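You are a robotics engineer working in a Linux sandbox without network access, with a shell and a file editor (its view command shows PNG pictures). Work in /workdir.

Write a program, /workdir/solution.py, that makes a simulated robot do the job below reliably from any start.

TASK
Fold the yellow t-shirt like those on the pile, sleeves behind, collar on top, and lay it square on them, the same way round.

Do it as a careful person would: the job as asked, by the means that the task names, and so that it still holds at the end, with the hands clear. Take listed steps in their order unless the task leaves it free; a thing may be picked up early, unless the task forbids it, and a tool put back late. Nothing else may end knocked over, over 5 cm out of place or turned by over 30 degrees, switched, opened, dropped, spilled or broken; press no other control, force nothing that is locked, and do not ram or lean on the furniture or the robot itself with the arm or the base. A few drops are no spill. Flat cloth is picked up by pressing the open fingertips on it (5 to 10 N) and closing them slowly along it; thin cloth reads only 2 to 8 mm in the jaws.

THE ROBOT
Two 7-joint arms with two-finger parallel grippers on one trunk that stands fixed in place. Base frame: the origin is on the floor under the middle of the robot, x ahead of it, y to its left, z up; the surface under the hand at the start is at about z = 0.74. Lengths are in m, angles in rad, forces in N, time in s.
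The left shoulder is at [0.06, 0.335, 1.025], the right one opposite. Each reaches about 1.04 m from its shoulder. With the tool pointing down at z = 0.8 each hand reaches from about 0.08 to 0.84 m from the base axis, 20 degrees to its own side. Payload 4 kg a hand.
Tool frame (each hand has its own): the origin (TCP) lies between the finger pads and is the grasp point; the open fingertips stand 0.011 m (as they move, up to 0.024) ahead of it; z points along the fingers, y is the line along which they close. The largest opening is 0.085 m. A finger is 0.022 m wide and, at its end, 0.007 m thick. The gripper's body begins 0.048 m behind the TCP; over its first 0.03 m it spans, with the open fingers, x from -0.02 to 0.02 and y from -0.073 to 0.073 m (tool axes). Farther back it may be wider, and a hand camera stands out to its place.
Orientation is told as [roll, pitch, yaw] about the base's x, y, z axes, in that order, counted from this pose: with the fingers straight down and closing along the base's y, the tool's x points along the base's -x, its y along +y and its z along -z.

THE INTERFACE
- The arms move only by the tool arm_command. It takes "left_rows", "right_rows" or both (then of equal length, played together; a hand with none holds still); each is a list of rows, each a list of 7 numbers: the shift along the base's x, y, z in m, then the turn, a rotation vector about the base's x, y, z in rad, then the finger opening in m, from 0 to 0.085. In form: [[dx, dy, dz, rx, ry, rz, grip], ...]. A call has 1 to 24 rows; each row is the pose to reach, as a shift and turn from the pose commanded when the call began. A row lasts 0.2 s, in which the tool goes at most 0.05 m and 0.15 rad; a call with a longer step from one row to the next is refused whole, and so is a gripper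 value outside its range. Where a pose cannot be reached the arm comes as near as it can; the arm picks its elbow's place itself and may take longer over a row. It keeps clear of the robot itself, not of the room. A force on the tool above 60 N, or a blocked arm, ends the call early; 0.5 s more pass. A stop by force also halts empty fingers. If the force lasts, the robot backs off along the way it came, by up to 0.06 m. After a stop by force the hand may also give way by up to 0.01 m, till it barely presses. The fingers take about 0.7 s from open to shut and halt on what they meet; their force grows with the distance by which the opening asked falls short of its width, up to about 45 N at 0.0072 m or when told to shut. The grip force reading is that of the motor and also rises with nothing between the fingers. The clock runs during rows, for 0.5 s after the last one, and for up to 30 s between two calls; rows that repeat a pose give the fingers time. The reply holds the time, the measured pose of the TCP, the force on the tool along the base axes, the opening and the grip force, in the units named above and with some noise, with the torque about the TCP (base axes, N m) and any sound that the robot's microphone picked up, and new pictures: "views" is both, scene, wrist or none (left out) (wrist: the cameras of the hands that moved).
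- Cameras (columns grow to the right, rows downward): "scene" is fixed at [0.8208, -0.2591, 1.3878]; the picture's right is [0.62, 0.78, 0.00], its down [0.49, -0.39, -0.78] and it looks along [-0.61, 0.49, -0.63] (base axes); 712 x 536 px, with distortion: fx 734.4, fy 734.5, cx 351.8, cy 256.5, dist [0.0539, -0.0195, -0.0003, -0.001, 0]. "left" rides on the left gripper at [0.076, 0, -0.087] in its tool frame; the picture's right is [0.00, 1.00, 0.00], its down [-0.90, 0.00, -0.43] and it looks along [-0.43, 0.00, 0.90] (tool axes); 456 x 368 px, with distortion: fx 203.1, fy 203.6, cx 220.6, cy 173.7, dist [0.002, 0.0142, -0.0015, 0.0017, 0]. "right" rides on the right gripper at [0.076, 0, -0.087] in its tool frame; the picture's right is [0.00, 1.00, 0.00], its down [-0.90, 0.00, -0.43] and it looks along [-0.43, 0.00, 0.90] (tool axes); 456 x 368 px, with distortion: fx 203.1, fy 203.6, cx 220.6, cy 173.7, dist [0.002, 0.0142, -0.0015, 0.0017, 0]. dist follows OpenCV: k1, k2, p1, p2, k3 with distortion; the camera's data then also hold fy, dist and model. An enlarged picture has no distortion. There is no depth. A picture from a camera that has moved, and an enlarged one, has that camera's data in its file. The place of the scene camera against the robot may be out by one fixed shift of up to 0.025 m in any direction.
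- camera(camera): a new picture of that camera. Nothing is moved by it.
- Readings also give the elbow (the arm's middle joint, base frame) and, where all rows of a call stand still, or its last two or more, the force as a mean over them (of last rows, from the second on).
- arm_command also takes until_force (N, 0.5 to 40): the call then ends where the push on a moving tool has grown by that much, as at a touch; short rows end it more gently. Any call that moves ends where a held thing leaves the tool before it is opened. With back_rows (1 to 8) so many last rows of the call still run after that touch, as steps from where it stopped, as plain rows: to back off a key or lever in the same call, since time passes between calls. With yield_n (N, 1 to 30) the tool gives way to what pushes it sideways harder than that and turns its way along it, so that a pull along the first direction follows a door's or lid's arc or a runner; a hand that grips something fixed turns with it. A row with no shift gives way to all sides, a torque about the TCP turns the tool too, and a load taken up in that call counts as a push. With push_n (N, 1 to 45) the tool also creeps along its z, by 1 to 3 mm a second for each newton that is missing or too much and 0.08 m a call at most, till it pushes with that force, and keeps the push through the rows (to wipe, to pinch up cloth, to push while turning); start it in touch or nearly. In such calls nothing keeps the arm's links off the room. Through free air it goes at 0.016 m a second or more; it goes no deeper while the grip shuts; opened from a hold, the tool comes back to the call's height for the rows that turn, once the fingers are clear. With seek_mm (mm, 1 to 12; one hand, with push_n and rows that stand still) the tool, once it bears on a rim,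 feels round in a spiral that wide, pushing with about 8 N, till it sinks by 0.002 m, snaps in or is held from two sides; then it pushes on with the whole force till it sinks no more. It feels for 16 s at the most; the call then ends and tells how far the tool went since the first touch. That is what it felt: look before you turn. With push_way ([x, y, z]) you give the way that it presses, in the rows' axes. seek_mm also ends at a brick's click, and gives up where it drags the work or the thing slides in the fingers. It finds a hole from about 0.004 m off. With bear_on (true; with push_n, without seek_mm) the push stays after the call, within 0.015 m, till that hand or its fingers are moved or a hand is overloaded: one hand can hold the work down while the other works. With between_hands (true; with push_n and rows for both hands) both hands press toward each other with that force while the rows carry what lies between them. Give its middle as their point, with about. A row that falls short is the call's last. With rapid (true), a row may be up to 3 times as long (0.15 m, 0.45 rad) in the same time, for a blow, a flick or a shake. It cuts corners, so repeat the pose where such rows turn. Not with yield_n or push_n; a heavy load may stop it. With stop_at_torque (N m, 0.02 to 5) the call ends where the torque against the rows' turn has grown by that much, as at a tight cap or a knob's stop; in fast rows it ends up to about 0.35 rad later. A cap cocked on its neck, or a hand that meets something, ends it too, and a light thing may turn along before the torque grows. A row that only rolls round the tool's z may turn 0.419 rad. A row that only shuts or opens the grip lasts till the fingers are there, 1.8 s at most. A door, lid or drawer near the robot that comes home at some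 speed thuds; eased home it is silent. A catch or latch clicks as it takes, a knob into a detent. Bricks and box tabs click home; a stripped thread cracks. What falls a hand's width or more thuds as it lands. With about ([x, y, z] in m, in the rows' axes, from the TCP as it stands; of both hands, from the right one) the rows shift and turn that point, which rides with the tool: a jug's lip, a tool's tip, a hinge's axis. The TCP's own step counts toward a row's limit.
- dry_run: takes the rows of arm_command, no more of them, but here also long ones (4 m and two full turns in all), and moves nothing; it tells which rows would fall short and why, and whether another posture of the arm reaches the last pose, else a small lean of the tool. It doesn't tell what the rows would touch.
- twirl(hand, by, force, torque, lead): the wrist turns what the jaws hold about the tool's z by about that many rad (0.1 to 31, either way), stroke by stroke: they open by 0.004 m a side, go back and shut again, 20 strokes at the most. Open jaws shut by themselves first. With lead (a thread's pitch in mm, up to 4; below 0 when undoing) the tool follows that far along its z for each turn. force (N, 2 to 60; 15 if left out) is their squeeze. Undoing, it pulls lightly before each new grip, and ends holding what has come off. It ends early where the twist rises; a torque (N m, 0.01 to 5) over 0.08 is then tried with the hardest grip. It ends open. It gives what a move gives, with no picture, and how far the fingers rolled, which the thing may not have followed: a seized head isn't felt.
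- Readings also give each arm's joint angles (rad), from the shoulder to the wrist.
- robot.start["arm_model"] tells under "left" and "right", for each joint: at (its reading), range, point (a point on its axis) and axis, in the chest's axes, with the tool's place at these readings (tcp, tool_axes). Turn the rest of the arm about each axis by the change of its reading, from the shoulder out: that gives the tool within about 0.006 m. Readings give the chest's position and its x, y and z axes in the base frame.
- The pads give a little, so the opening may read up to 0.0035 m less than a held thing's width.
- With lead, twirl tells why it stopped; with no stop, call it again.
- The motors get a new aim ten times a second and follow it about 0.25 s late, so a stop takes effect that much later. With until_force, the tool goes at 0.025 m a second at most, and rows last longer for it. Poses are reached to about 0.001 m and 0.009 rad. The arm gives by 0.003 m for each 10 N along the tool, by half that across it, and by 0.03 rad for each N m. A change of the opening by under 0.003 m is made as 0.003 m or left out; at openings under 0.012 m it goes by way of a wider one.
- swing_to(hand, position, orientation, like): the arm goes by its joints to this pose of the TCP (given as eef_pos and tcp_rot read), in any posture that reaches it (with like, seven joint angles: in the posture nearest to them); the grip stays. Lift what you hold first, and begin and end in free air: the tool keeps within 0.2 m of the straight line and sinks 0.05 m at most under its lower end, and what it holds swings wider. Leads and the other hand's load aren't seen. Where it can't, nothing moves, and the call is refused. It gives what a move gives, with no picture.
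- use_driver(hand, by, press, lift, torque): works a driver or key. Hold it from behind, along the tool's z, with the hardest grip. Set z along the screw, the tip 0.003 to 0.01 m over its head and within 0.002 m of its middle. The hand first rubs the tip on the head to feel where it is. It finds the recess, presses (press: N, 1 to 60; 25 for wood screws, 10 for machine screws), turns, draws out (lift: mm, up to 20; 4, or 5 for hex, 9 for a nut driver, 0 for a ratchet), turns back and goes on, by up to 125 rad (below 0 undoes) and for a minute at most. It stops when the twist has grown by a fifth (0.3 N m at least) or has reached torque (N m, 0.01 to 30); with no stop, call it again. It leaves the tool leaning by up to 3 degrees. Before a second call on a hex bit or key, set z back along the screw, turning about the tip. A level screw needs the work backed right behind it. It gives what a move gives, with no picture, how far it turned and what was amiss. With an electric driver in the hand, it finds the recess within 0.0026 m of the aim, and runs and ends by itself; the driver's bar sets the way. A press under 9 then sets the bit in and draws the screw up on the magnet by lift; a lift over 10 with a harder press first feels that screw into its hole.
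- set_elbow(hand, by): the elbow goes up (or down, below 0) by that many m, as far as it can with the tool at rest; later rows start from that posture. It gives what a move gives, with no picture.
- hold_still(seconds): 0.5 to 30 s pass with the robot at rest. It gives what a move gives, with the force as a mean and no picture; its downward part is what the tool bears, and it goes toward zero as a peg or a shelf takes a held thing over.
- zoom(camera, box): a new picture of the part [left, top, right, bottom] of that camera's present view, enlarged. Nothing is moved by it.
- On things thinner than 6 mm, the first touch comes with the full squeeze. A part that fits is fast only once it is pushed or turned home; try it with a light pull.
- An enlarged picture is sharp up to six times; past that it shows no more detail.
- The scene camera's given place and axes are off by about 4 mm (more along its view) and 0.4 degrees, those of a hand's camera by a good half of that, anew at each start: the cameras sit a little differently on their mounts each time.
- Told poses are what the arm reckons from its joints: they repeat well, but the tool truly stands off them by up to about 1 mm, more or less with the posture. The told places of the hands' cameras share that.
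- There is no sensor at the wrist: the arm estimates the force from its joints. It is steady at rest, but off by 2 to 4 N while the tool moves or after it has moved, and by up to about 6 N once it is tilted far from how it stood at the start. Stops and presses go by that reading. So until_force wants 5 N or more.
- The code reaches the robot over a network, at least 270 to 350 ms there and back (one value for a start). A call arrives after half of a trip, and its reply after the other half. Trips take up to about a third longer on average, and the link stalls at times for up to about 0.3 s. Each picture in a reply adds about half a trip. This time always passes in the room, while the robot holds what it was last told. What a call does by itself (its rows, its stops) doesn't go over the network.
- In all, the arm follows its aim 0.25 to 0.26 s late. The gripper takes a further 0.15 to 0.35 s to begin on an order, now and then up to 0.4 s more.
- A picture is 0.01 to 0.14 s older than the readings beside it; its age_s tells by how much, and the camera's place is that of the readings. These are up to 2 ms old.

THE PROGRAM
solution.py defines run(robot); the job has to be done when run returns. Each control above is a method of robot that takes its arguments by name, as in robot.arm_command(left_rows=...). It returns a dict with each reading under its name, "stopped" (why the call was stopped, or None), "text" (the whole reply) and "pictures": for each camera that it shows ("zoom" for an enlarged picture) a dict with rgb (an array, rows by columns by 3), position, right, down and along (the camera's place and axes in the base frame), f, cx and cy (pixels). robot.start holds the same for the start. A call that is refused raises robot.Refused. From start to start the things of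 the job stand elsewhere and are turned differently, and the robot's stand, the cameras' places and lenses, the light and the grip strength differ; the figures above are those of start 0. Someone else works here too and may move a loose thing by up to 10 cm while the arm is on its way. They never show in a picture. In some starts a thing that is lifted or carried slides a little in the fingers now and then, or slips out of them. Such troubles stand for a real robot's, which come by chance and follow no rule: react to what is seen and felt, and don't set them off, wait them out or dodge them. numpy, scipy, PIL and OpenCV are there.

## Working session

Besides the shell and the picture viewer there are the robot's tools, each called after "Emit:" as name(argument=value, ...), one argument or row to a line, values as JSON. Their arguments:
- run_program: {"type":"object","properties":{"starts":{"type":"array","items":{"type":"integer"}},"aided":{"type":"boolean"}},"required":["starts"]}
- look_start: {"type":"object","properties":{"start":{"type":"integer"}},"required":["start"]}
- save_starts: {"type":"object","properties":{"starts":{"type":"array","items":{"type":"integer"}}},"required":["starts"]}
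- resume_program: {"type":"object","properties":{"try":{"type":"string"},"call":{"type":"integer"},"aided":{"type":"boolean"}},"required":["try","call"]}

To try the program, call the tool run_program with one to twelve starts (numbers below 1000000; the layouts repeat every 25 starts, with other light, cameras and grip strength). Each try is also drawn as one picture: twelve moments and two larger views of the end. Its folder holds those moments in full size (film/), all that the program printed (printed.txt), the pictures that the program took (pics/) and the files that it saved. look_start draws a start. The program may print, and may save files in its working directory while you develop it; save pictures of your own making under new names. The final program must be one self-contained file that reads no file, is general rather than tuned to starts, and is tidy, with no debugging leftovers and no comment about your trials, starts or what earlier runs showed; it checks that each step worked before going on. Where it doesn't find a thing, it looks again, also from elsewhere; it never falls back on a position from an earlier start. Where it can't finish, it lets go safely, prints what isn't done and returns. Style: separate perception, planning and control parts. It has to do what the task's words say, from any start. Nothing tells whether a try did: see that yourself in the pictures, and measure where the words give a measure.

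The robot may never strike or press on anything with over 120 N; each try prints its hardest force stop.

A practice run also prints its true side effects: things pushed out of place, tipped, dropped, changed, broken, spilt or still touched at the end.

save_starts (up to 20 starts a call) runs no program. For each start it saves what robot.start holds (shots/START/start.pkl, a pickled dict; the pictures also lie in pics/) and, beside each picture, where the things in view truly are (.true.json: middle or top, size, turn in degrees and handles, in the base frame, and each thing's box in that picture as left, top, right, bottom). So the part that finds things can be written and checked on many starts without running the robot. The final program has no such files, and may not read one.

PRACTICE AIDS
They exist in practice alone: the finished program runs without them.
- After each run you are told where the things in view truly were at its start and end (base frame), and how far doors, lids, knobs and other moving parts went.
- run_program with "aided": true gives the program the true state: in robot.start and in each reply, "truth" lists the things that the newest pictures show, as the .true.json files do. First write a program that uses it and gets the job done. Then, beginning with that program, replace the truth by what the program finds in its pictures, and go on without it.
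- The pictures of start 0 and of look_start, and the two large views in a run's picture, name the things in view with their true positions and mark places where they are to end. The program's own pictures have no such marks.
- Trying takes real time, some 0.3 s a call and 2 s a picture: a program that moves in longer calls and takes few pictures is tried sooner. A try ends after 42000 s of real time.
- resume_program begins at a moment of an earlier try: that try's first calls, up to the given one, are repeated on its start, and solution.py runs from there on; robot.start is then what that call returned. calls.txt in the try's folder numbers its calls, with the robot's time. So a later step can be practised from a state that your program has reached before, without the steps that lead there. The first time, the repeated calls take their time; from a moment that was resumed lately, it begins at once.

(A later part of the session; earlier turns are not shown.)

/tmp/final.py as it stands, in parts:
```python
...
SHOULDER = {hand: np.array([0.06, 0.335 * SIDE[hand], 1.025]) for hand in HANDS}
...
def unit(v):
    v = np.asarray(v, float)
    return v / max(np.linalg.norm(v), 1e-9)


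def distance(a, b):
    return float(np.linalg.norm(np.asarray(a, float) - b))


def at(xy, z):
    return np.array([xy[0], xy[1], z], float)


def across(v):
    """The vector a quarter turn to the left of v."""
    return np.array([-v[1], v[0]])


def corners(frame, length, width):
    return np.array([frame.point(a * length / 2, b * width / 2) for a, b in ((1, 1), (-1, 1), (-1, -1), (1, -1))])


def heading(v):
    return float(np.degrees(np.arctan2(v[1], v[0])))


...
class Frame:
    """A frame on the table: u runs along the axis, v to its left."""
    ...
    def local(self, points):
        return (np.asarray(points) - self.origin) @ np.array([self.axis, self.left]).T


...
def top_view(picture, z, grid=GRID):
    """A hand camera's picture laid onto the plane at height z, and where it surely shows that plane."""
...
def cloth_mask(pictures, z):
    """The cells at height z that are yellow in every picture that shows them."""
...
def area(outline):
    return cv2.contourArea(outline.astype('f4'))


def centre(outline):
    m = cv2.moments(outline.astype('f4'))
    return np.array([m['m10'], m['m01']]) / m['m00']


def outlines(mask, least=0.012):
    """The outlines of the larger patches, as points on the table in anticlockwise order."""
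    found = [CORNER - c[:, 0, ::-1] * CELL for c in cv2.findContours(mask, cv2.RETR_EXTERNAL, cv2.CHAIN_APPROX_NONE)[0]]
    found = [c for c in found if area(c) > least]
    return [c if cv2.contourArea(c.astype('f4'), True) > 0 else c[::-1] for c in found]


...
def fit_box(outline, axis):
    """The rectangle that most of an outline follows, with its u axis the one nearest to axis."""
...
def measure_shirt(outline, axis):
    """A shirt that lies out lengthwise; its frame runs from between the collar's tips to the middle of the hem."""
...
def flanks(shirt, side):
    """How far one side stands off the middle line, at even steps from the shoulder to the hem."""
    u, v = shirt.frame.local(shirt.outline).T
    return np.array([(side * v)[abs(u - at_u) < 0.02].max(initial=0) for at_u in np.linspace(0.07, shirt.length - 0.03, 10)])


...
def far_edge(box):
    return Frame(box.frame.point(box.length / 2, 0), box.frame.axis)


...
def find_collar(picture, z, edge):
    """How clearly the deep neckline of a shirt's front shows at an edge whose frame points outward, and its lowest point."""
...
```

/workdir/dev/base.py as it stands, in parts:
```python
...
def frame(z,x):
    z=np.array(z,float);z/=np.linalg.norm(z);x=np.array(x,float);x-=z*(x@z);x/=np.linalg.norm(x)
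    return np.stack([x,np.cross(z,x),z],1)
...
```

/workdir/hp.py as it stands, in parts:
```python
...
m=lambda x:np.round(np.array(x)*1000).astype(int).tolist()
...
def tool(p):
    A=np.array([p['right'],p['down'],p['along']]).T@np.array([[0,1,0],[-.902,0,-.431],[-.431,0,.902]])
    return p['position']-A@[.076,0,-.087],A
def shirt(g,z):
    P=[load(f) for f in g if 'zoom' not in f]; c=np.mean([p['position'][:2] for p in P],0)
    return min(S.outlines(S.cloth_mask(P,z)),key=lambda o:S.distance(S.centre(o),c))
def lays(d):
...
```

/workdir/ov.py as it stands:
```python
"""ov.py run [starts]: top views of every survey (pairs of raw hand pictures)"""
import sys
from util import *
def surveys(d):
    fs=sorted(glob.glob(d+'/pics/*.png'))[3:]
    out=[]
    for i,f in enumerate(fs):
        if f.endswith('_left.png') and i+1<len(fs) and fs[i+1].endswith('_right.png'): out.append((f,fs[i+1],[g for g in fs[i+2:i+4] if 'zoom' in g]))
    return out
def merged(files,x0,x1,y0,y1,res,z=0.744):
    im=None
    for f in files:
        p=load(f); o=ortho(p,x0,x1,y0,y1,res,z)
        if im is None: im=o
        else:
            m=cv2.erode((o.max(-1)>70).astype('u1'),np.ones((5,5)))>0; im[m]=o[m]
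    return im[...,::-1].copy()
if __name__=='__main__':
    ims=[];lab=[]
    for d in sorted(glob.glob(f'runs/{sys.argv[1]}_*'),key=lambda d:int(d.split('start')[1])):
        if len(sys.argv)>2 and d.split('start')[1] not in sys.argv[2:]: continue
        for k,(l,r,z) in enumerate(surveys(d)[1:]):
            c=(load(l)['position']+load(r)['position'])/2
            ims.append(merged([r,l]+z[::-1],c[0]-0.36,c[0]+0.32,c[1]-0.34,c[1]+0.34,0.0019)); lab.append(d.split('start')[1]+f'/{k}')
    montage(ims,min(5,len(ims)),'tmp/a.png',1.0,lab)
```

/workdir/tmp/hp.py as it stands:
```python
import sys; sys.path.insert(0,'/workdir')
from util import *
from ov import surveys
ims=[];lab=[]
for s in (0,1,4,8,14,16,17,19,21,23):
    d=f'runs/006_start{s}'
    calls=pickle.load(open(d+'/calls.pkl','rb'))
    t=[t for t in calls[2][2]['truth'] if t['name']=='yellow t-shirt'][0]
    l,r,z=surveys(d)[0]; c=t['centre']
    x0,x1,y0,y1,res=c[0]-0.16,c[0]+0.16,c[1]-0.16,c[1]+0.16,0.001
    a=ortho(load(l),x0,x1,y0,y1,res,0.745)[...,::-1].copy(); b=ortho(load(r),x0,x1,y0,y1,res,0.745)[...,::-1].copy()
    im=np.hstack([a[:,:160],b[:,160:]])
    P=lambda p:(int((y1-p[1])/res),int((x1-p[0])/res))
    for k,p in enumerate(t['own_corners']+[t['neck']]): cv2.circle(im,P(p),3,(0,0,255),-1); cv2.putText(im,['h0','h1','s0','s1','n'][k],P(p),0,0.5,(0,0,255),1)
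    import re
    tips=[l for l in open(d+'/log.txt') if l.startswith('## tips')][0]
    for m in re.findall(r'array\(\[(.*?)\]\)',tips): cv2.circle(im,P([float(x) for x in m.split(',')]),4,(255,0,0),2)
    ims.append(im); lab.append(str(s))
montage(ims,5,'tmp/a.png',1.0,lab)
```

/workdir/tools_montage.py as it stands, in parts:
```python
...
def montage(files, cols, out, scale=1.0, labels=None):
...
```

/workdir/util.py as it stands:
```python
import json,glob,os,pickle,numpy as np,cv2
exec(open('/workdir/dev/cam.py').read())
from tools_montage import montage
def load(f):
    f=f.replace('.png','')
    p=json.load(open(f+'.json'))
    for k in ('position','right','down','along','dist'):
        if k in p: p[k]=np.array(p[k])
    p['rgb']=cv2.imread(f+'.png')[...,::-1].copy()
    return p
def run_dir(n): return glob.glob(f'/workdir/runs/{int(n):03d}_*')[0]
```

View /workdir/tmp/a.png

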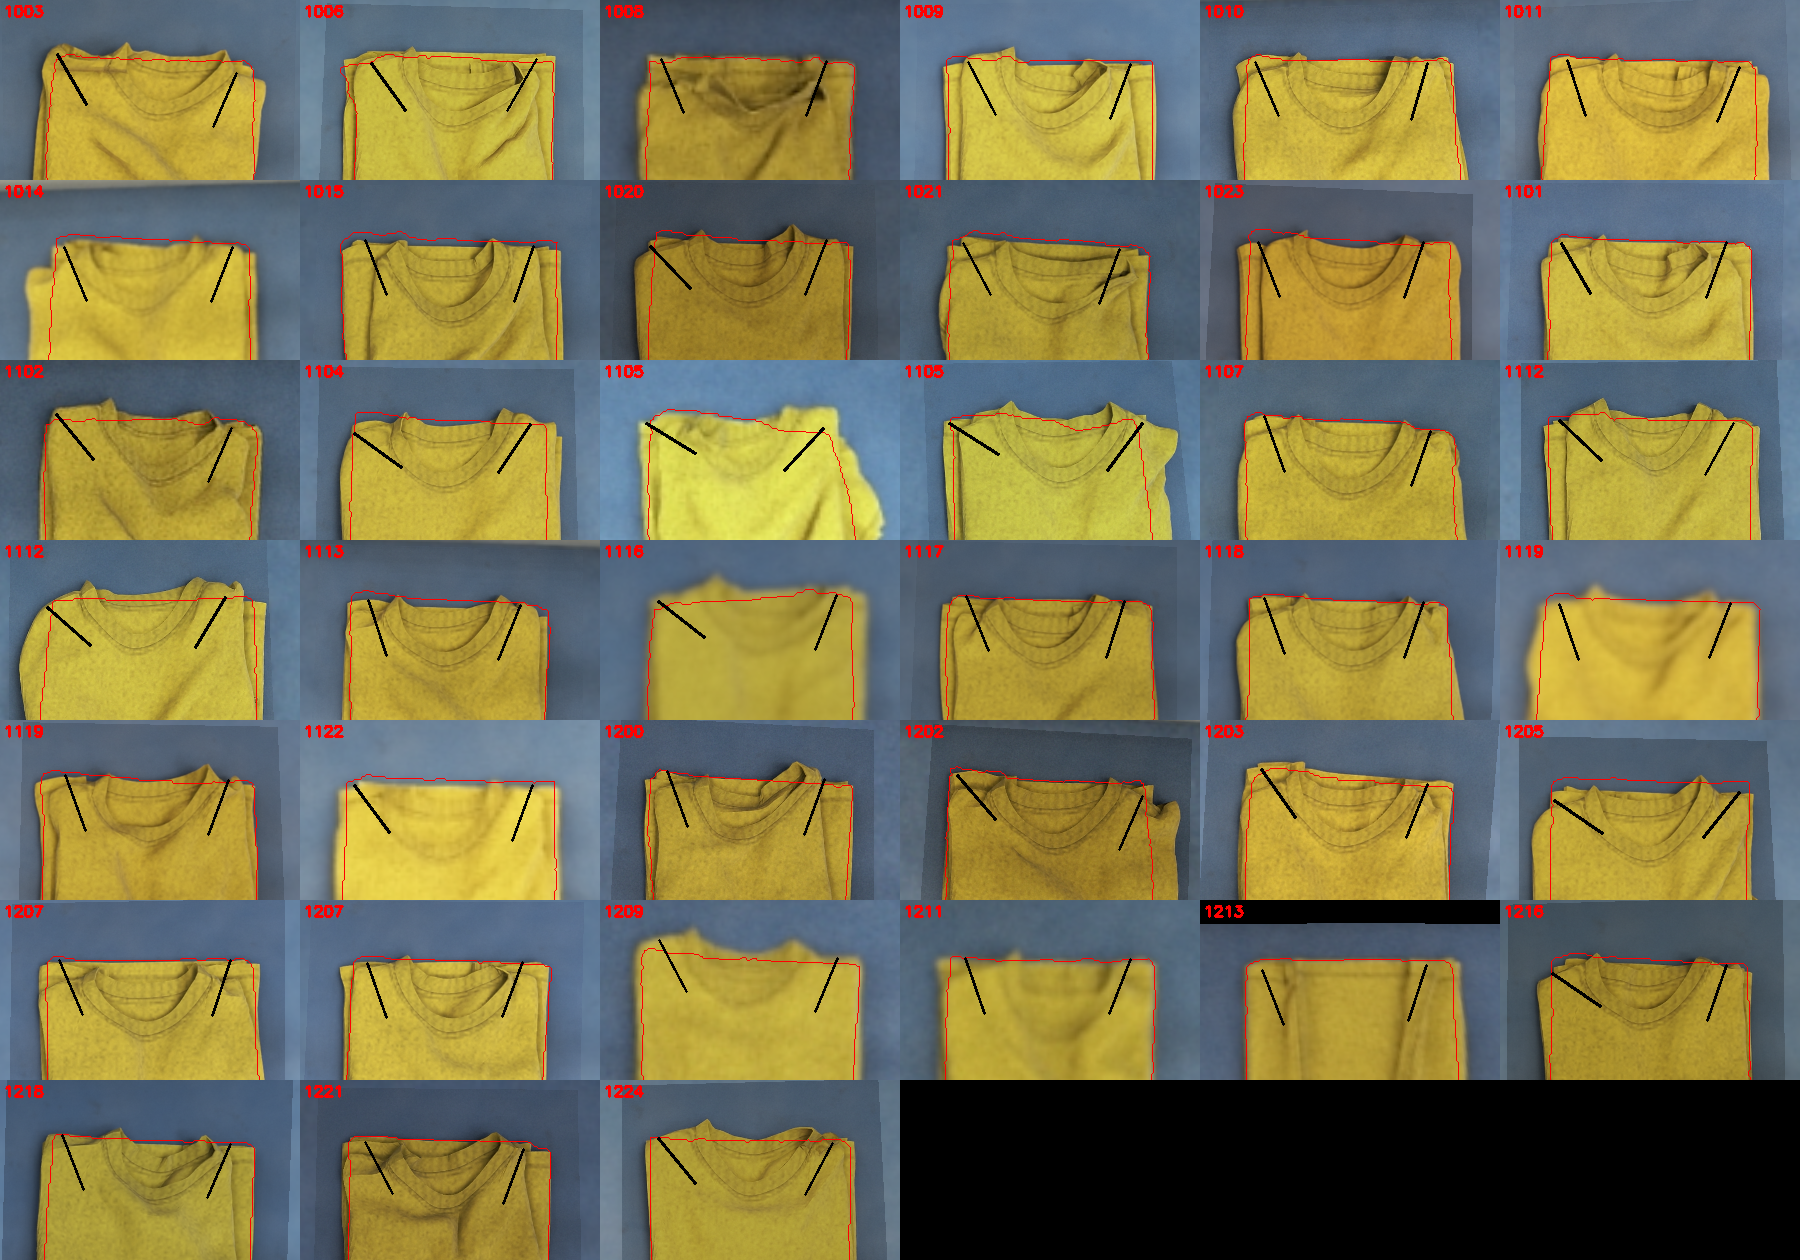

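```bash
cd /workdir && cat > hp2.py <<'EOF'
from hp import *
for r in (28,29,30):
    for d in sorted(glob.glob(f'runs/{r:03d}_*')):
        for gs,gp,gh,gb,ga in lays(d):
            line=f'{d[5:8]} {d.split("start")[1]} '
            for f,h in zip(gh,S.HANDS):
                t,A=tool(load(f)); z=A[:,2]
                line+=f'| {h[0]} tips {m((t+0.02*z)[:2])} turn {S.heading(z[:2]):.0f} tilt {np.degrees(np.arccos(-z[2])):.0f} roll {np.degrees(np.arcsin(A[2,1])):.1f} reach {S.distance(S.at((t+.02*z),.74),S.SHOULDER[h]):.2f} '
            pile=S.fit_box(min(S.outlines(S.cloth_mask([load(gb[0])],0.778)),key=lambda o:S.distance(S.centre(o),load(gb[0])['position'][:2])),(1,0))
            print(line,'pile',m(pile.frame.origin),round(pile.frame.heading))
EOF
python hp2.py; grep -n -A28 '## grips' runs/029_start1105/log.txt | tail -48 | cut -c1-190; grep -h -B8 'stage lifted' runs/029_start1105/log.txt | grep press
```

```text
028 1000 | l tips [794, 71] turn -71 tilt 48 roll 0.2 reach 0.83 | r tips [757, -70] turn 68 tilt 45 roll 0.1 reach 0.80  pile [507, -403] 21
028 1003 | l tips [823, -126] turn -63 tilt 50 roll -0.7 reach 0.94 | r tips [794, -278] turn 63 tilt 45 roll -0.1 reach 0.79  pile [409, -555] -4
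028 1006 | l tips [859, 76] turn -51 tilt 48 roll -0.1 reach 0.89 | r tips [867, -58] turn 63 tilt 48 roll 0.2 reach 0.90  pile [583, -472] 3
028 1008 | l tips [794, 70] turn -71 tilt 48 roll 0.0 reach 0.83 | r tips [785, -74] turn 67 tilt 45 roll -0.1 reach 0.82  pile [382, -537] 5
028 1009 | l tips [812, -23] turn -63 tilt 48 roll -0.0 reach 0.88 | r tips [809, -162] turn 69 tilt 45 roll -0.2 reach 0.82  pile [445, -568] 0
028 1010 | l tips [808, 36] turn -67 tilt 48 roll -0.0 reach 0.85 | r tips [803, -116] turn 73 tilt 45 roll 0.1 reach 0.83  pile [470, -561] 32
028 1011 | l tips [812, -15] turn -74 tilt 48 roll 0.2 reach 0.88 | r tips [801, -167] turn 67 tilt 45 roll -0.1 reach 0.81  pile [433, -600] 12
028 1014 | l tips [806, 81] turn -69 tilt 48 roll -0.0 reach 0.84 | r tips [801, -66] turn 67 tilt 45 roll 0.1 reach 0.84  pile [350, -609] 0
028 1015 | l tips [806, -9] turn -67 tilt 48 roll -0.0 reach 0.87 | r tips [802, -158] turn 72 tilt 45 roll -0.2 reach 0.81  pile [502, -578] 18
028 1020 | l tips [803, 60] turn -45 tilt 48 roll -0.0 reach 0.84 | r tips [807, -86] turn 70 tilt 45 roll -0.0 reach 0.84  pile [518, -485] -8
028 1021 | l tips [804, 99] turn -58 tilt 48 roll 0.2 reach 0.83 | r tips [807, -33] turn 73 tilt 45 roll 0.2 reach 0.85  pile [384, -578] -2
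028 1023 | l tips [803, 89] turn -66 tilt 48 roll -0.3 reach 0.83 | r tips [809, -56] turn 73 tilt 45 roll 0.3 reach 0.85  pile [587, -532] 26
029 1101 | l tips [806, 3] turn -60 tilt 48 roll 0.3 reach 0.87 | r tips [808, -137] turn 72 tilt 45 roll -0.5 reach 0.82  pile [486, -543] 4
029 1102 | l tips [809, 34] turn -51 tilt 48 roll -0.1 reach 0.86 | r tips [787, -111] turn 66 tilt 45 roll -0.2 reach 0.81  pile [424, -539] -13
029 1104 | l tips [864, 74] turn -34 tilt 48 roll -0.3 reach 0.89 | r tips [869, -62] turn 58 tilt 45 roll -0.3 reach 0.90  pile [577, -383] -24
029 1105 | l tips [857, 321] turn -29 tilt 48 roll 0.2 reach 0.85 | r tips [852, 188] turn 50 tilt 57 roll -0.2 reach 0.99  pile [678, -137] -7
029 1105 | l tips [867, 325] turn -33 tilt 48 roll 0.0 reach 0.86 | r tips [856, 174] turn 52 tilt 57 roll 0.2 reach 0.99  pile [678, -137] -7
029 1107 | l tips [814, -8] turn -67 tilt 48 roll -0.1 reach 0.88 | r tips [807, -156] turn 73 tilt 45 roll -0.3 reach 0.82  pile [497, -563] 14
029 1112 | l tips [874, 56] turn -43 tilt 48 roll -0.0 reach 0.91 | r tips [866, -83] turn 62 tilt 45 roll 0.2 reach 0.89  pile [615, -412] 0
029 1112 | l tips [862, 86] turn -41 tilt 48 roll -0.1 reach 0.89 | r tips [866, -56] turn 58 tilt 45 roll 0.1 reach 0.90  pile [615, -413] 0
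029 1113 | l tips [799, 50] turn -69 tilt 48 roll 0.1 reach 0.84 | r tips [800, -82] turn 70 tilt 45 roll 0.1 reach 0.83  pile [476, -600] 30
029 1116 | l tips [827, -23] turn -40 tilt 48 roll -0.2 reach 0.89 | r tips [819, -167] turn 66 tilt 45 roll 0.1 reach 0.83  pile [470, -464] -19
029 1117 | l tips [811, 81] turn -66 tilt 48 roll -0.1 reach 0.84 | r tips [809, -56] turn 74 tilt 45 roll 0.3 reach 0.85  pile [570, -511] 26
029 1118 | l tips [816, -55] turn -70 tilt 48 roll -0.4 reach 0.90 | r tips [813, -195] turn 70 tilt 45 roll -0.4 reach 0.82  pile [546, -548] 27
029 1119 | l tips [804, 80] turn -69 tilt 48 roll 0.1 reach 0.84 | r tips [809, -71] turn 71 tilt 45 roll -0.1 reach 0.84  pile [495, -606] 29
029 1119 | l tips [806, 91] turn -68 tilt 48 roll -0.1 reach 0.83 | r tips [804, -52] turn 71 tilt 45 roll 0.2 reach 0.85  pile [495, -606] 29
029 1122 | l tips [816, 72] turn -54 tilt 48 roll 0.0 reach 0.85 | r tips [811, -78] turn 70 tilt 45 roll -0.2 reach 0.84  pile [609, -460] 5
030 1200 | l tips [800, 90] turn -66 tilt 48 roll -0.1 reach 0.83 | r tips [801, -47] turn 73 tilt 45 roll 0.1 reach 0.84  pile [507, -404] 21
030 1202 | l tips [807, 42] turn -45 tilt 48 roll 0.0 reach 0.85 | r tips [792, -114] turn 71 tilt 45 roll -0.0 reach 0.82  pile [426, -539] -14
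030 1203 | l tips [819, -105] turn -53 tilt 48 roll -0.3 reach 0.92 | r tips [805, -244] turn 69 tilt 45 roll 0.0 reach 0.80  pile [447, -548] -6
030 1205 | l tips [852, 333] turn -34 tilt 48 roll -0.1 reach 0.84 | r tips [856, 189] turn 52 tilt 57 roll 0.4 reach 1.00  pile [679, -142] -7
030 1207 | l tips [807, 4] turn -68 tilt 48 roll -0.1 reach 0.87 | r tips [806, -146] turn 73 tilt 45 roll -0.3 reach 0.82  pile [501, -562] 13
030 1207 | l tips [804, -14] turn -69 tilt 48 roll 0.1 reach 0.87 | r tips [809, -149] turn 70 tilt 45 roll 0.0 reach 0.82  pile [501, -562] 13
030 1209 | l tips [826, 1] turn -59 tilt 48 roll 0.2 reach 0.88 | r tips [812, -153] turn 70 tilt 45 roll 0.1 reach 0.82  pile [460, -553] 0
030 1211 | l tips [812, -6] turn -73 tilt 48 roll 0.1 reach 0.87 | r tips [807, -151] turn 67 tilt 45 roll -0.0 reach 0.82  pile [443, -592] 14
030 1213 | l tips [796, 48] turn -70 tilt 48 roll 0.4 reach 0.84 | r tips [798, -96] turn 70 tilt 45 roll -0.2 reach 0.83  pile [486, -599] 31
030 1216 | l tips [814, -9] turn -35 tilt 48 roll -0.1 reach 0.88 | r tips [809, -149] turn 71 tilt 45 roll -0.3 reach 0.82  pile [478, -462] -20
030 1218 | l tips [824, -60] turn -69 tilt 48 roll -0.3 reach 0.91 | r tips [815, -206] turn 66 tilt 45 roll 0.1 reach 0.82  pile [547, -553] 28
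030 1221 | l tips [809, 73] turn -61 tilt 48 roll -0.2 reach 0.84 | r tips [803, -61] turn 71 tilt 45 roll 0.1 reach 0.84  pile [386, -582] -2
030 1224 | l tips [885, 77] turn -51 tilt 48 roll 0.1 reach 0.91 | r tips [875, -65] turn 61 tilt 48 roll -0.3 reach 0.91  pile [559, -491] -1
979-   r [0.44, 0.1669, 0.7658] [0, 0, 103] F[-0.6, -0.2, 3.6] o0.04 1.1 q[1.2, 1.1, 0.5, 1.1, -0.5, 1.1, -2.0]
980-   ! stops so far: 1
981-## press {'left': 6.9, 'right': 4.2}
982-327 [12731s 759.6] arm_command {'left_rows': 1, 'right_rows': 1}
983-   l [0.4445, 0.336, 0.7677] [1, 0, -91] F[2.8, 1.1, 8.5] o0.0059 6.7 q[-0.1, 0.6, -0.1, 2.1, 0.1, 0.4, -1.7]
984-   r [0.441, 0.1679, 0.7676] [-1, 0, 103] F[-0.6, 0.9, 4.8] o0.0028 27.4 q[1.2, 1.1, 0.5, 1.1, -0.5, 1.1, -1.9]
985-   ! stops so far: 1
986-328 [12836s 763.1] arm_command {'left_rows': 13, 'right_rows': 13}
987-   l [0.8375, 0.327, 0.7856] [15, 0, -91] F[0.2, 0.3, 1.6] o0.0053 4.1 q[-0.0, 1.2, -0.1, 0.6, 0.1, 1.0, -1.6]
988-   r [0.8305, 0.1553, 0.7898] [-44, -14, 109] F[-0.3, 0.8, 0.3] o0.0028 26.7 q[0.7, 1.3, 0.4, 0.7, -0.7, 0.4, -1.5]
989-   ! stops so far: 1
990-329 [12913s 767.0] arm_command {'left_rows': 10, 'right_rows': 10}
991-   l [0.8773, 0.3265, 0.8924] [28, 0, -91] F[0.7, 0.5, 0.9] o0.0353 0.0 q[-0.0, 1.1, -0.1, 0.7, 0.1, 0.9, -1.6]
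992-   r [0.8735, 0.1523, 0.8918] [-54, -16, 111] F[0.0, 0.0, -1.8] o0.0347 0.1 q[0.6, 1.2, 0.3, 0.7, -0.7, 0.3, -1.4]
993-   ! stops so far: 1
994-## stage folded
995-330 [12927s 771.0] arm_command {'left_rows': 12, 'right_rows': 12}
996-   l [0.6165, 0.42, 1.2384] [-1, 16, -180] F[0.0, 0.1, 0.8] o0.0851 0.0 q[-0.4, 0.5, -0.5, 0.6, 0.3, 1.8, 0.0]
--
1016:## grips [0.855, 0.334, 0.762, -32.816, 40.34, -26.013, 0.058] [0.847, 0.161, 0.761, 52.083, 35.028, 44.967, 0.058]
1017-340 [12983s 785.4] arm_command {'left_rows': 14, 'right_rows': 14}
1018-   l [0.8542, 0.3334, 0.8627] [0, 48, 147] F[0.8, -0.3, 1.3] o0.0571 0.0 q[-0.5, 1.1, -0.7, 1.1, 0.0, 0.4, 0.9]
1019-   r [0.8466, 0.1619, 0.8617] [0, 57, -128] F[-0.5, -1.6, 0.2] o0.058 0.2 q[0.3, 1.3, -0.4, 0.7, -0.4, 0.3, 1.0]
1020-   ! stops so far: 1
1021-341 [12985s None] camera {'camera': 'left'}
1022-342 [12988s None] camera {'camera': 'right'}
1023-## moved 0 229
1024-## moved 0 104
1025-343 [13013s 788.4] arm_command {'left_rows': 5, 'right_rows': 5}
1026-   l [0.8557, 0.3333, 0.7686] [0, 48, 147] F[-0.6, -1.3, 8.5] o0.058 2.4 q[-0.5, 1.3, -0.8, 1.1, 0.1, 0.3, 1.0]
1027-   r [0.8488, 0.1603, 0.7675] [0, 58, -128] F[-0.2, -0.8, 6.5] o0.0585 1.3 q[0.3, 1.5, -0.6, 0.7, -0.4, 0.3, 1.2]
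1028-   ! stops so far: 1
1029-## press {'left': 7.2, 'right': 6.3}
1030-344 [13234s 794.3] arm_command {'left_rows': 1, 'right_rows': 1}
1031-   l [0.8555, 0.3286, 0.7716] [1, 49, 147] F[-0.2, -4.3, 12.2] o0.0045 8.5 q[-0.5, 1.3, -0.8, 1.1, 0.1, 0.3, 1.0]
1032-   r [0.8458, 0.166, 0.7699] [0, 58, -127] F[-3.0, 3.4, 8.0] o0.0067 13.4 q[0.3, 1.5, -0.6, 0.6, -0.4, 0.3, 1.2]
1033-   ! stops so far: 1
1034-## stage lifted
1035-345 [13358s 799.3] arm_command {'left_rows': 20, 'right_rows': 20}
1036-   l [0.5537, -0.0388, 1.0209] [0, 48, 138] F[0.2, -3.5, -0.3] o0.0045 8.5 q[0.4, 0.4, -0.2, 1.9, -0.1, 0.1, 0.2]
1037-   r [0.536, -0.2135, 1.0123] [0, 56, -137] F[0.8, 3.3, -0.3] o0.0059 11.7 q[-1.1, 0.7, -1.4, 2.2, -0.4, -0.0, 1.2]
1038-   ! stops so far: 1
1039-346 [13465s 802.4] arm_command {'left_rows': 11, 'right_rows': 11}
1040-   l [0.7536, -0.0666, 0.8169] [0, 48, 138] F[0.3, -1.0, 1.7] o0.0045 7.6 q[0.2, 1.1, -0.4, 1.3, 0.1, -0.0, 0.4]
1041-   r [0.7216, -0.2323, 0.8156] [0, 57, -137] F[-1.7, 1.3, -0.6] o0.0059 11.0 q[-0.7, 1.3, -1.0, 1.7, -0.1, -0.1, 1.4]
1042-   ! stops so far: 1
1043-347 [13582s 806.9] arm_command {'left_rows': 14, 'right_rows': 14}
1044-   l [0.7928, -0.0386, 0.9267] [0, 48, 138] F[1.5, 0.8, 0.7] o0.0375 0.1 q[0.2, 0.9, -0.4, 1.2, 0.1, 0.3, 0.4]
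## press {'left': 7.1, 'right': 6.0}
## press {'left': 7.2, 'right': 6.3}
```

```bash
cd /workdir && cat > hp3.py <<'EOF'
from hp import *
ims=[];lab=[]
for r,s in ((29,1105),(29,1112),(29,1119),(30,1207),(30,1205),(30,1213),(30,1209)):
    d=f'runs/{r:03d}_start{s}'
    for k,(gs,gp,gh,gb,ga) in enumerate(lays(d)):
        if k and s!=1105: continue
        pile=S.fit_box(min(S.outlines(S.cloth_mask([load(gb[0])],0.778)),key=lambda o:S.distance(S.centre(o),load(gb[0])['position'][:2])),(1,0))
        po=shirt(gp,0.75); pb=S.fit_box(po,(1,0)); px=330; h=0.17
        g=(np.moveaxis(np.indices((px,px)),0,-1)-px/2)*(-2*h/px)
        F=pb.frame; im=np.zeros((px,px,3),'u1')
        for f in [f for f in gp if 'zoom' not in f][:1]+[f for f in gp if 'zoom' in f][::-1][1:]:
            rgb,_=S.top_view(load(f),0.752,F.origin+g@np.array([F.axis,F.left])); kk=rgb.max(-1)>0; im[kk]=rgb[kk][...,::-1]
        ims.append(im); lab.append(f'{s} packet {k}')
        F=pile.frame; rgb,_=S.top_view(load(ga[1]),0.796,F.origin+g@np.array([F.axis,F.left])); im=rgb[...,::-1].astype('u1').copy()
        cv2.polylines(im,[np.rint(px/2-F.local(S.corners(F,.244,.215))[...,::-1]*px/(2*h)).astype('i4')],True,(0,0,255),1)
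        ims.append(im); lab.append('laid')
montage(ims,4,'tmp/a.png',1.0,lab)
EOF
python hp3.py
```

```text
(no output)
```

View /workdir/tmp/a.png

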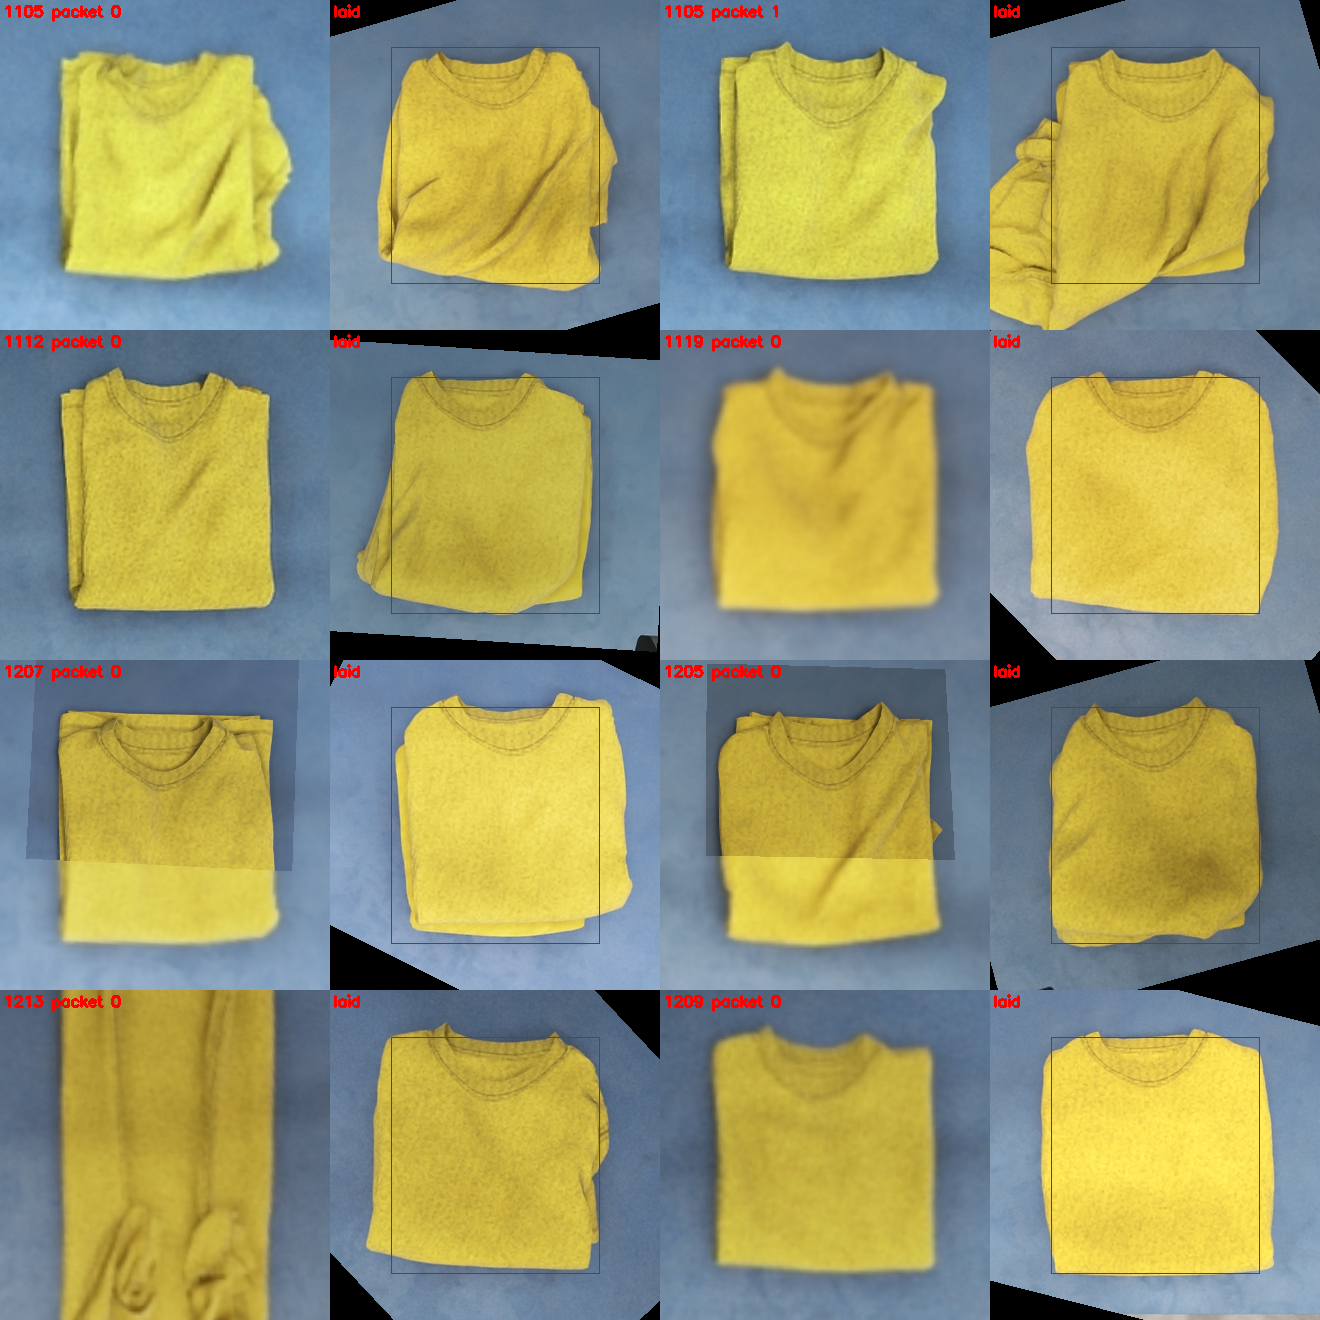

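```bash
cd /workdir && cat > hp4.py <<'EOF'
from hp import *
side=int(sys.argv[1])
ims=[];lab=[]
for r in (28,29,30):
    for d in sorted(glob.glob(f'runs/{r:03d}_*')):
        for k,(gs,gp,gh,gb,ga) in enumerate(lays(d)):
            p=load(gh[side]); t,A=tool(p); z=A[:,2]; tilt=np.arccos(-z[2]); w=S.unit(z[:2])
            ahead = 0.024 - 0.93 * (0.0572 - np.sqrt(0.0572 ** 2 - (0.058 / 2 - 0.005) ** 2))
            c=t[:2]+w*(ahead*np.sin(tilt)-0.011*np.cos(tilt))
            px=220; h=0.06; F=S.Frame(c,(1,0))
            g=(np.moveaxis(np.indices((px,px)),0,-1)-px/2)*(-2*h/px)
            rgb,_=S.top_view(p,0.744,F.origin+g@np.array([F.axis,F.left])); im=rgb[...,::-1].astype('u1').copy()
            to=lambda q:tuple(np.rint(px/2-F.local(q)[::-1]*px/(2*h)).astype(int).tolist())
            n=S.across(w)
            for s in (1,-1):
                cv2.line(im,to(c+s*n*0.029),to(c+s*n*0.036),(0,0,255),3)
            ims.append(im); lab.append(d.split('start')[1]+'ab'[k])
montage(ims,8,'tmp/a.png',1.0,lab)
EOF
python hp4.py 1
```

```text
(no output)
```

View /workdir/tmp/a.png

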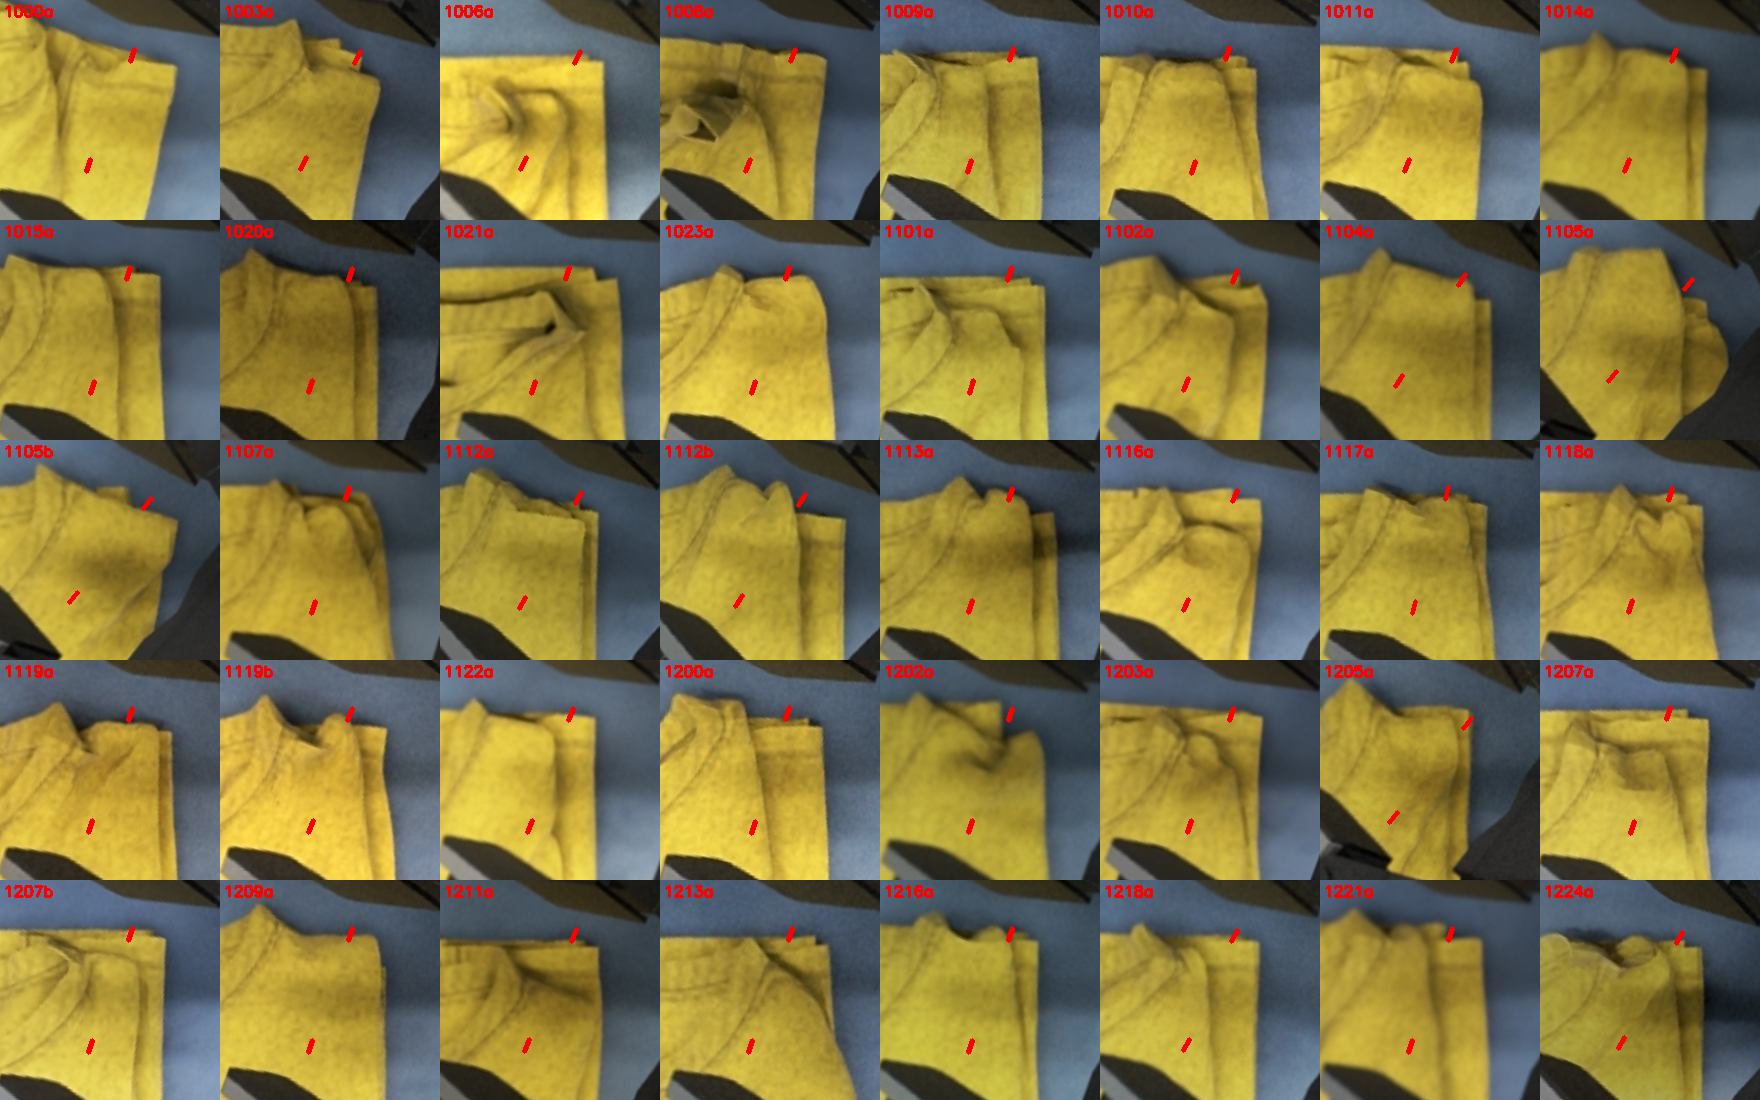

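```bash
cd /workdir && cat > hp5.py <<'EOF'
from hp import *
R=[]
for r in (29,30):
    for d in sorted(glob.glob(f'runs/{r:03d}_*')):
        for k,(gs,gp,gh,gb,ga) in enumerate(lays(d)):
            so=shirt(gs,0.745); po=shirt(gp,0.75)
            if S.area(so)<0.08 or S.area(po)>0.08: continue
            st=S.measure_shirt(so,(1,0)); L,Rr=S.flanks(st,1),S.flanks(st,-1)
            pb=S.fit_box(po,(1,0))
            pile=S.fit_box(min(S.outlines(S.cloth_mask([load(gb[0])],0.778)),key=lambda o:S.distance(S.centre(o),load(gb[0])['position'][:2])),(1,0))
            o=min(S.outlines(S.cloth_mask([load(ga[0])],0.796)),key=lambda o:S.distance(S.centre(o),pile.frame.origin)); b=S.fit_box(o,pile.frame.axis); u,v=pile.frame.local(o).T
            col=S.find_collar(load(ga[1]),0.82,S.far_edge(b))
            print(d.split('start')[1]+'ab'[k],'L',m(L[[0,1,2,3,5,7,9]]),'R',m(Rr[[0,1,2,3,5,7,9]]),'packet',m(pb[1:3]),'laid',m(b[1:3]),'v',m([v.max(),-v.min()]),'collar v',m(pile.frame.local(col.point)[1]))
            R.append([*L,*Rr,pb.width,b.width,v.max(),-v.min(),pile.frame.local(col.point)[1]])
R=np.array(R); print('median',m(np.median(R,0))); print('sd',m(R.std(0)))
EOF
python hp5.py; grep -n "" runs/030_start1202/calls.txt | sed -n 100,122p | tr '\n' '|'
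```

```text
1101a L [109, 106, 103, 103, 101, 103, 102] R [88, 91, 91, 94, 98, 99, 101] packet [230, 205] laid [226, 211] v [112, 103] collar v -1
1102a L [96, 97, 96, 97, 101, 106, 106] R [91, 90, 90, 93, 97, 101, 107] packet [226, 210] laid [241, 223] v [123, 111] collar v 10
1104a L [109, 104, 101, 102, 102, 100, 98] R [102, 100, 97, 95, 98, 98, 96] packet [233, 209] laid [240, 216] v [108, 115] collar v 0
1105a L [97, 97, 97, 98, 100, 103, 102] R [113, 113, 113, 97, 109, 107, 91] packet [225, 212] laid [226, 231] v [122, 123] collar v 8
1105b L [94, 95, 95, 96, 95, 96, 97] R [130, 128, 123, 117, 113, 104, 93] packet [225, 213] laid [328, 235] v [219, 121] collar v 36
1107a L [112, 109, 107, 108, 107, 105, 106] R [109, 114, 110, 113, 114, 109, 106] packet [233, 222] laid [231, 228] v [111, 125] collar v -6
1112a L [92, 92, 92, 94, 98, 100, 102] R [106, 96, 94, 96, 98, 100, 102] packet [230, 204] laid [235, 214] v [142, 98] collar v 22
1112b L [125, 125, 125, 125, 122, 112, 104] R [99, 103, 103, 99, 106, 106, 106] packet [232, 233] laid [230, 235] v [117, 123] collar v -11
1113a L [105, 104, 103, 103, 105, 101, 101] R [88, 88, 89, 90, 93, 95, 100] packet [227, 196] laid [233, 213] v [116, 110] collar v -4
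1116a L [99, 98, 97, 96, 100, 103, 101] R [106, 103, 100, 101, 104, 104, 102] packet [226, 207] laid [229, 216] v [123, 101] collar v 14
1117a L [101, 101, 102, 102, 103, 104, 104] R [100, 101, 99, 100, 103, 104, 103] packet [230, 209] laid [227, 214] v [107, 116] collar v 6
1118a L [123, 117, 109, 105, 105, 105, 101] R [115, 115, 113, 113, 105, 103, 99] packet [228, 218] laid [231, 233] v [121, 122] collar v -5
1119a L [128, 125, 120, 118, 117, 114, 108] R [111, 111, 108, 106, 107, 109, 109] packet [233, 228] laid [240, 250] v [133, 127] collar v 9
1119b L [110, 109, 108, 107, 109, 109, 110] R [101, 102, 103, 102, 104, 106, 106] packet [231, 213] laid [238, 222] v [105, 130] collar v -10
1122a L [108, 108, 106, 107, 107, 108, 104] R [106, 106, 104, 104, 105, 106, 104] packet [232, 220] laid [233, 232] v [124, 116] collar v 19
1200a L [101, 100, 99, 99, 100, 100, 103] R [78, 77, 79, 82, 90, 97, 102] packet [230, 203] laid [235, 208] v [109, 103] collar v 19
1202a L [103, 102, 101, 100, 103, 105, 103] R [126, 121, 116, 113, 108, 103, 98] packet [225, 221] laid [227, 227] v [114, 120] collar v 3
1203a L [113, 110, 109, 108, 108, 106, 104] R [96, 99, 97, 97, 97, 99, 103] packet [232, 206] laid [224, 204] v [101, 109] collar v -7
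1205a L [120, 116, 109, 107, 104, 101, 100] R [102, 102, 101, 98, 97, 96, 99] packet [226, 215] laid [235, 215] v [110, 109] collar v -2
1207a L [100, 100, 98, 100, 103, 103, 105] R [114, 118, 116, 112, 111, 109, 105] packet [232, 217] laid [235, 229] v [103, 138] collar v -18
1207b L [104, 105, 105, 105, 106, 104, 100] R [84, 85, 86, 85, 87, 93, 101] packet [224, 199] laid [230, 207] v [104, 111] collar v -17
1209a L [113, 111, 109, 109, 110, 109, 110] R [111, 109, 105, 102, 101, 104, 109] packet [234, 222] laid [244, 234] v [117, 121] collar v 5
1211a L [109, 110, 108, 107, 107, 106, 104] R [104, 104, 101, 100, 101, 103, 105] packet [228, 211] laid [225, 217] v [102, 123] collar v -23
1216a L [108, 106, 107, 105, 106, 102, 99] R [104, 102, 100, 97, 98, 100, 99] packet [226, 208] laid [233, 213] v [115, 109] collar v 10
1218a L [113, 113, 109, 107, 106, 106, 102] R [87, 87, 85, 89, 96, 100, 104] packet [221, 211] laid [226, 222] v [117, 110] collar v -11
1221a L [106, 106, 105, 104, 104, 103, 102] R [86, 87, 87, 89, 94, 98, 100] packet [224, 202] laid [231, 213] v [115, 100] collar v 17
1224a L [101, 99, 98, 100, 101, 100, 100] R [104, 99, 99, 98, 98, 99, 100] packet [228, 202] laid [228, 210] v [107, 108] collar v -3
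median [108, 106, 105, 104, 104, 104, 104, 104, 103, 102, 104, 102, 100, 98, 100, 101, 102, 103, 101, 102, 211, 217, 115, 115, 0]
sd [9, 8, 7, 6, 6, 5, 5, 4, 3, 3, 12, 12, 11, 9, 7, 7, 5, 4, 3, 4, 9, 11, 22, 10, 13]
100:100 241.9 s arm_command|101:101 247.8 s arm_command|102:102 249.4 s arm_command|103:103 254.8 s arm_command|104:104 257.2 s arm_command|105:105 260.5 s arm_command|106:106 263.5 s arm_command|107:107 263.8 s camera|108:108 264.4 s camera|109:109 267.6 s arm_command|110:110 273.5 s arm_command|111:111 273.8 s camera|112:112 275.8 s arm_command|113:113 277.9 s arm_command|114:114 284.3 s arm_command|115:115 286.9 s arm_command|116:116 293.1 s arm_command|117:117 297.7 s arm_command|118:118 301.0 s arm_command|119:119 304.2 s arm_command|120:120 304.5 s camera|121:121 305.1 s camera|122:122 310.4 s arm_command|
```

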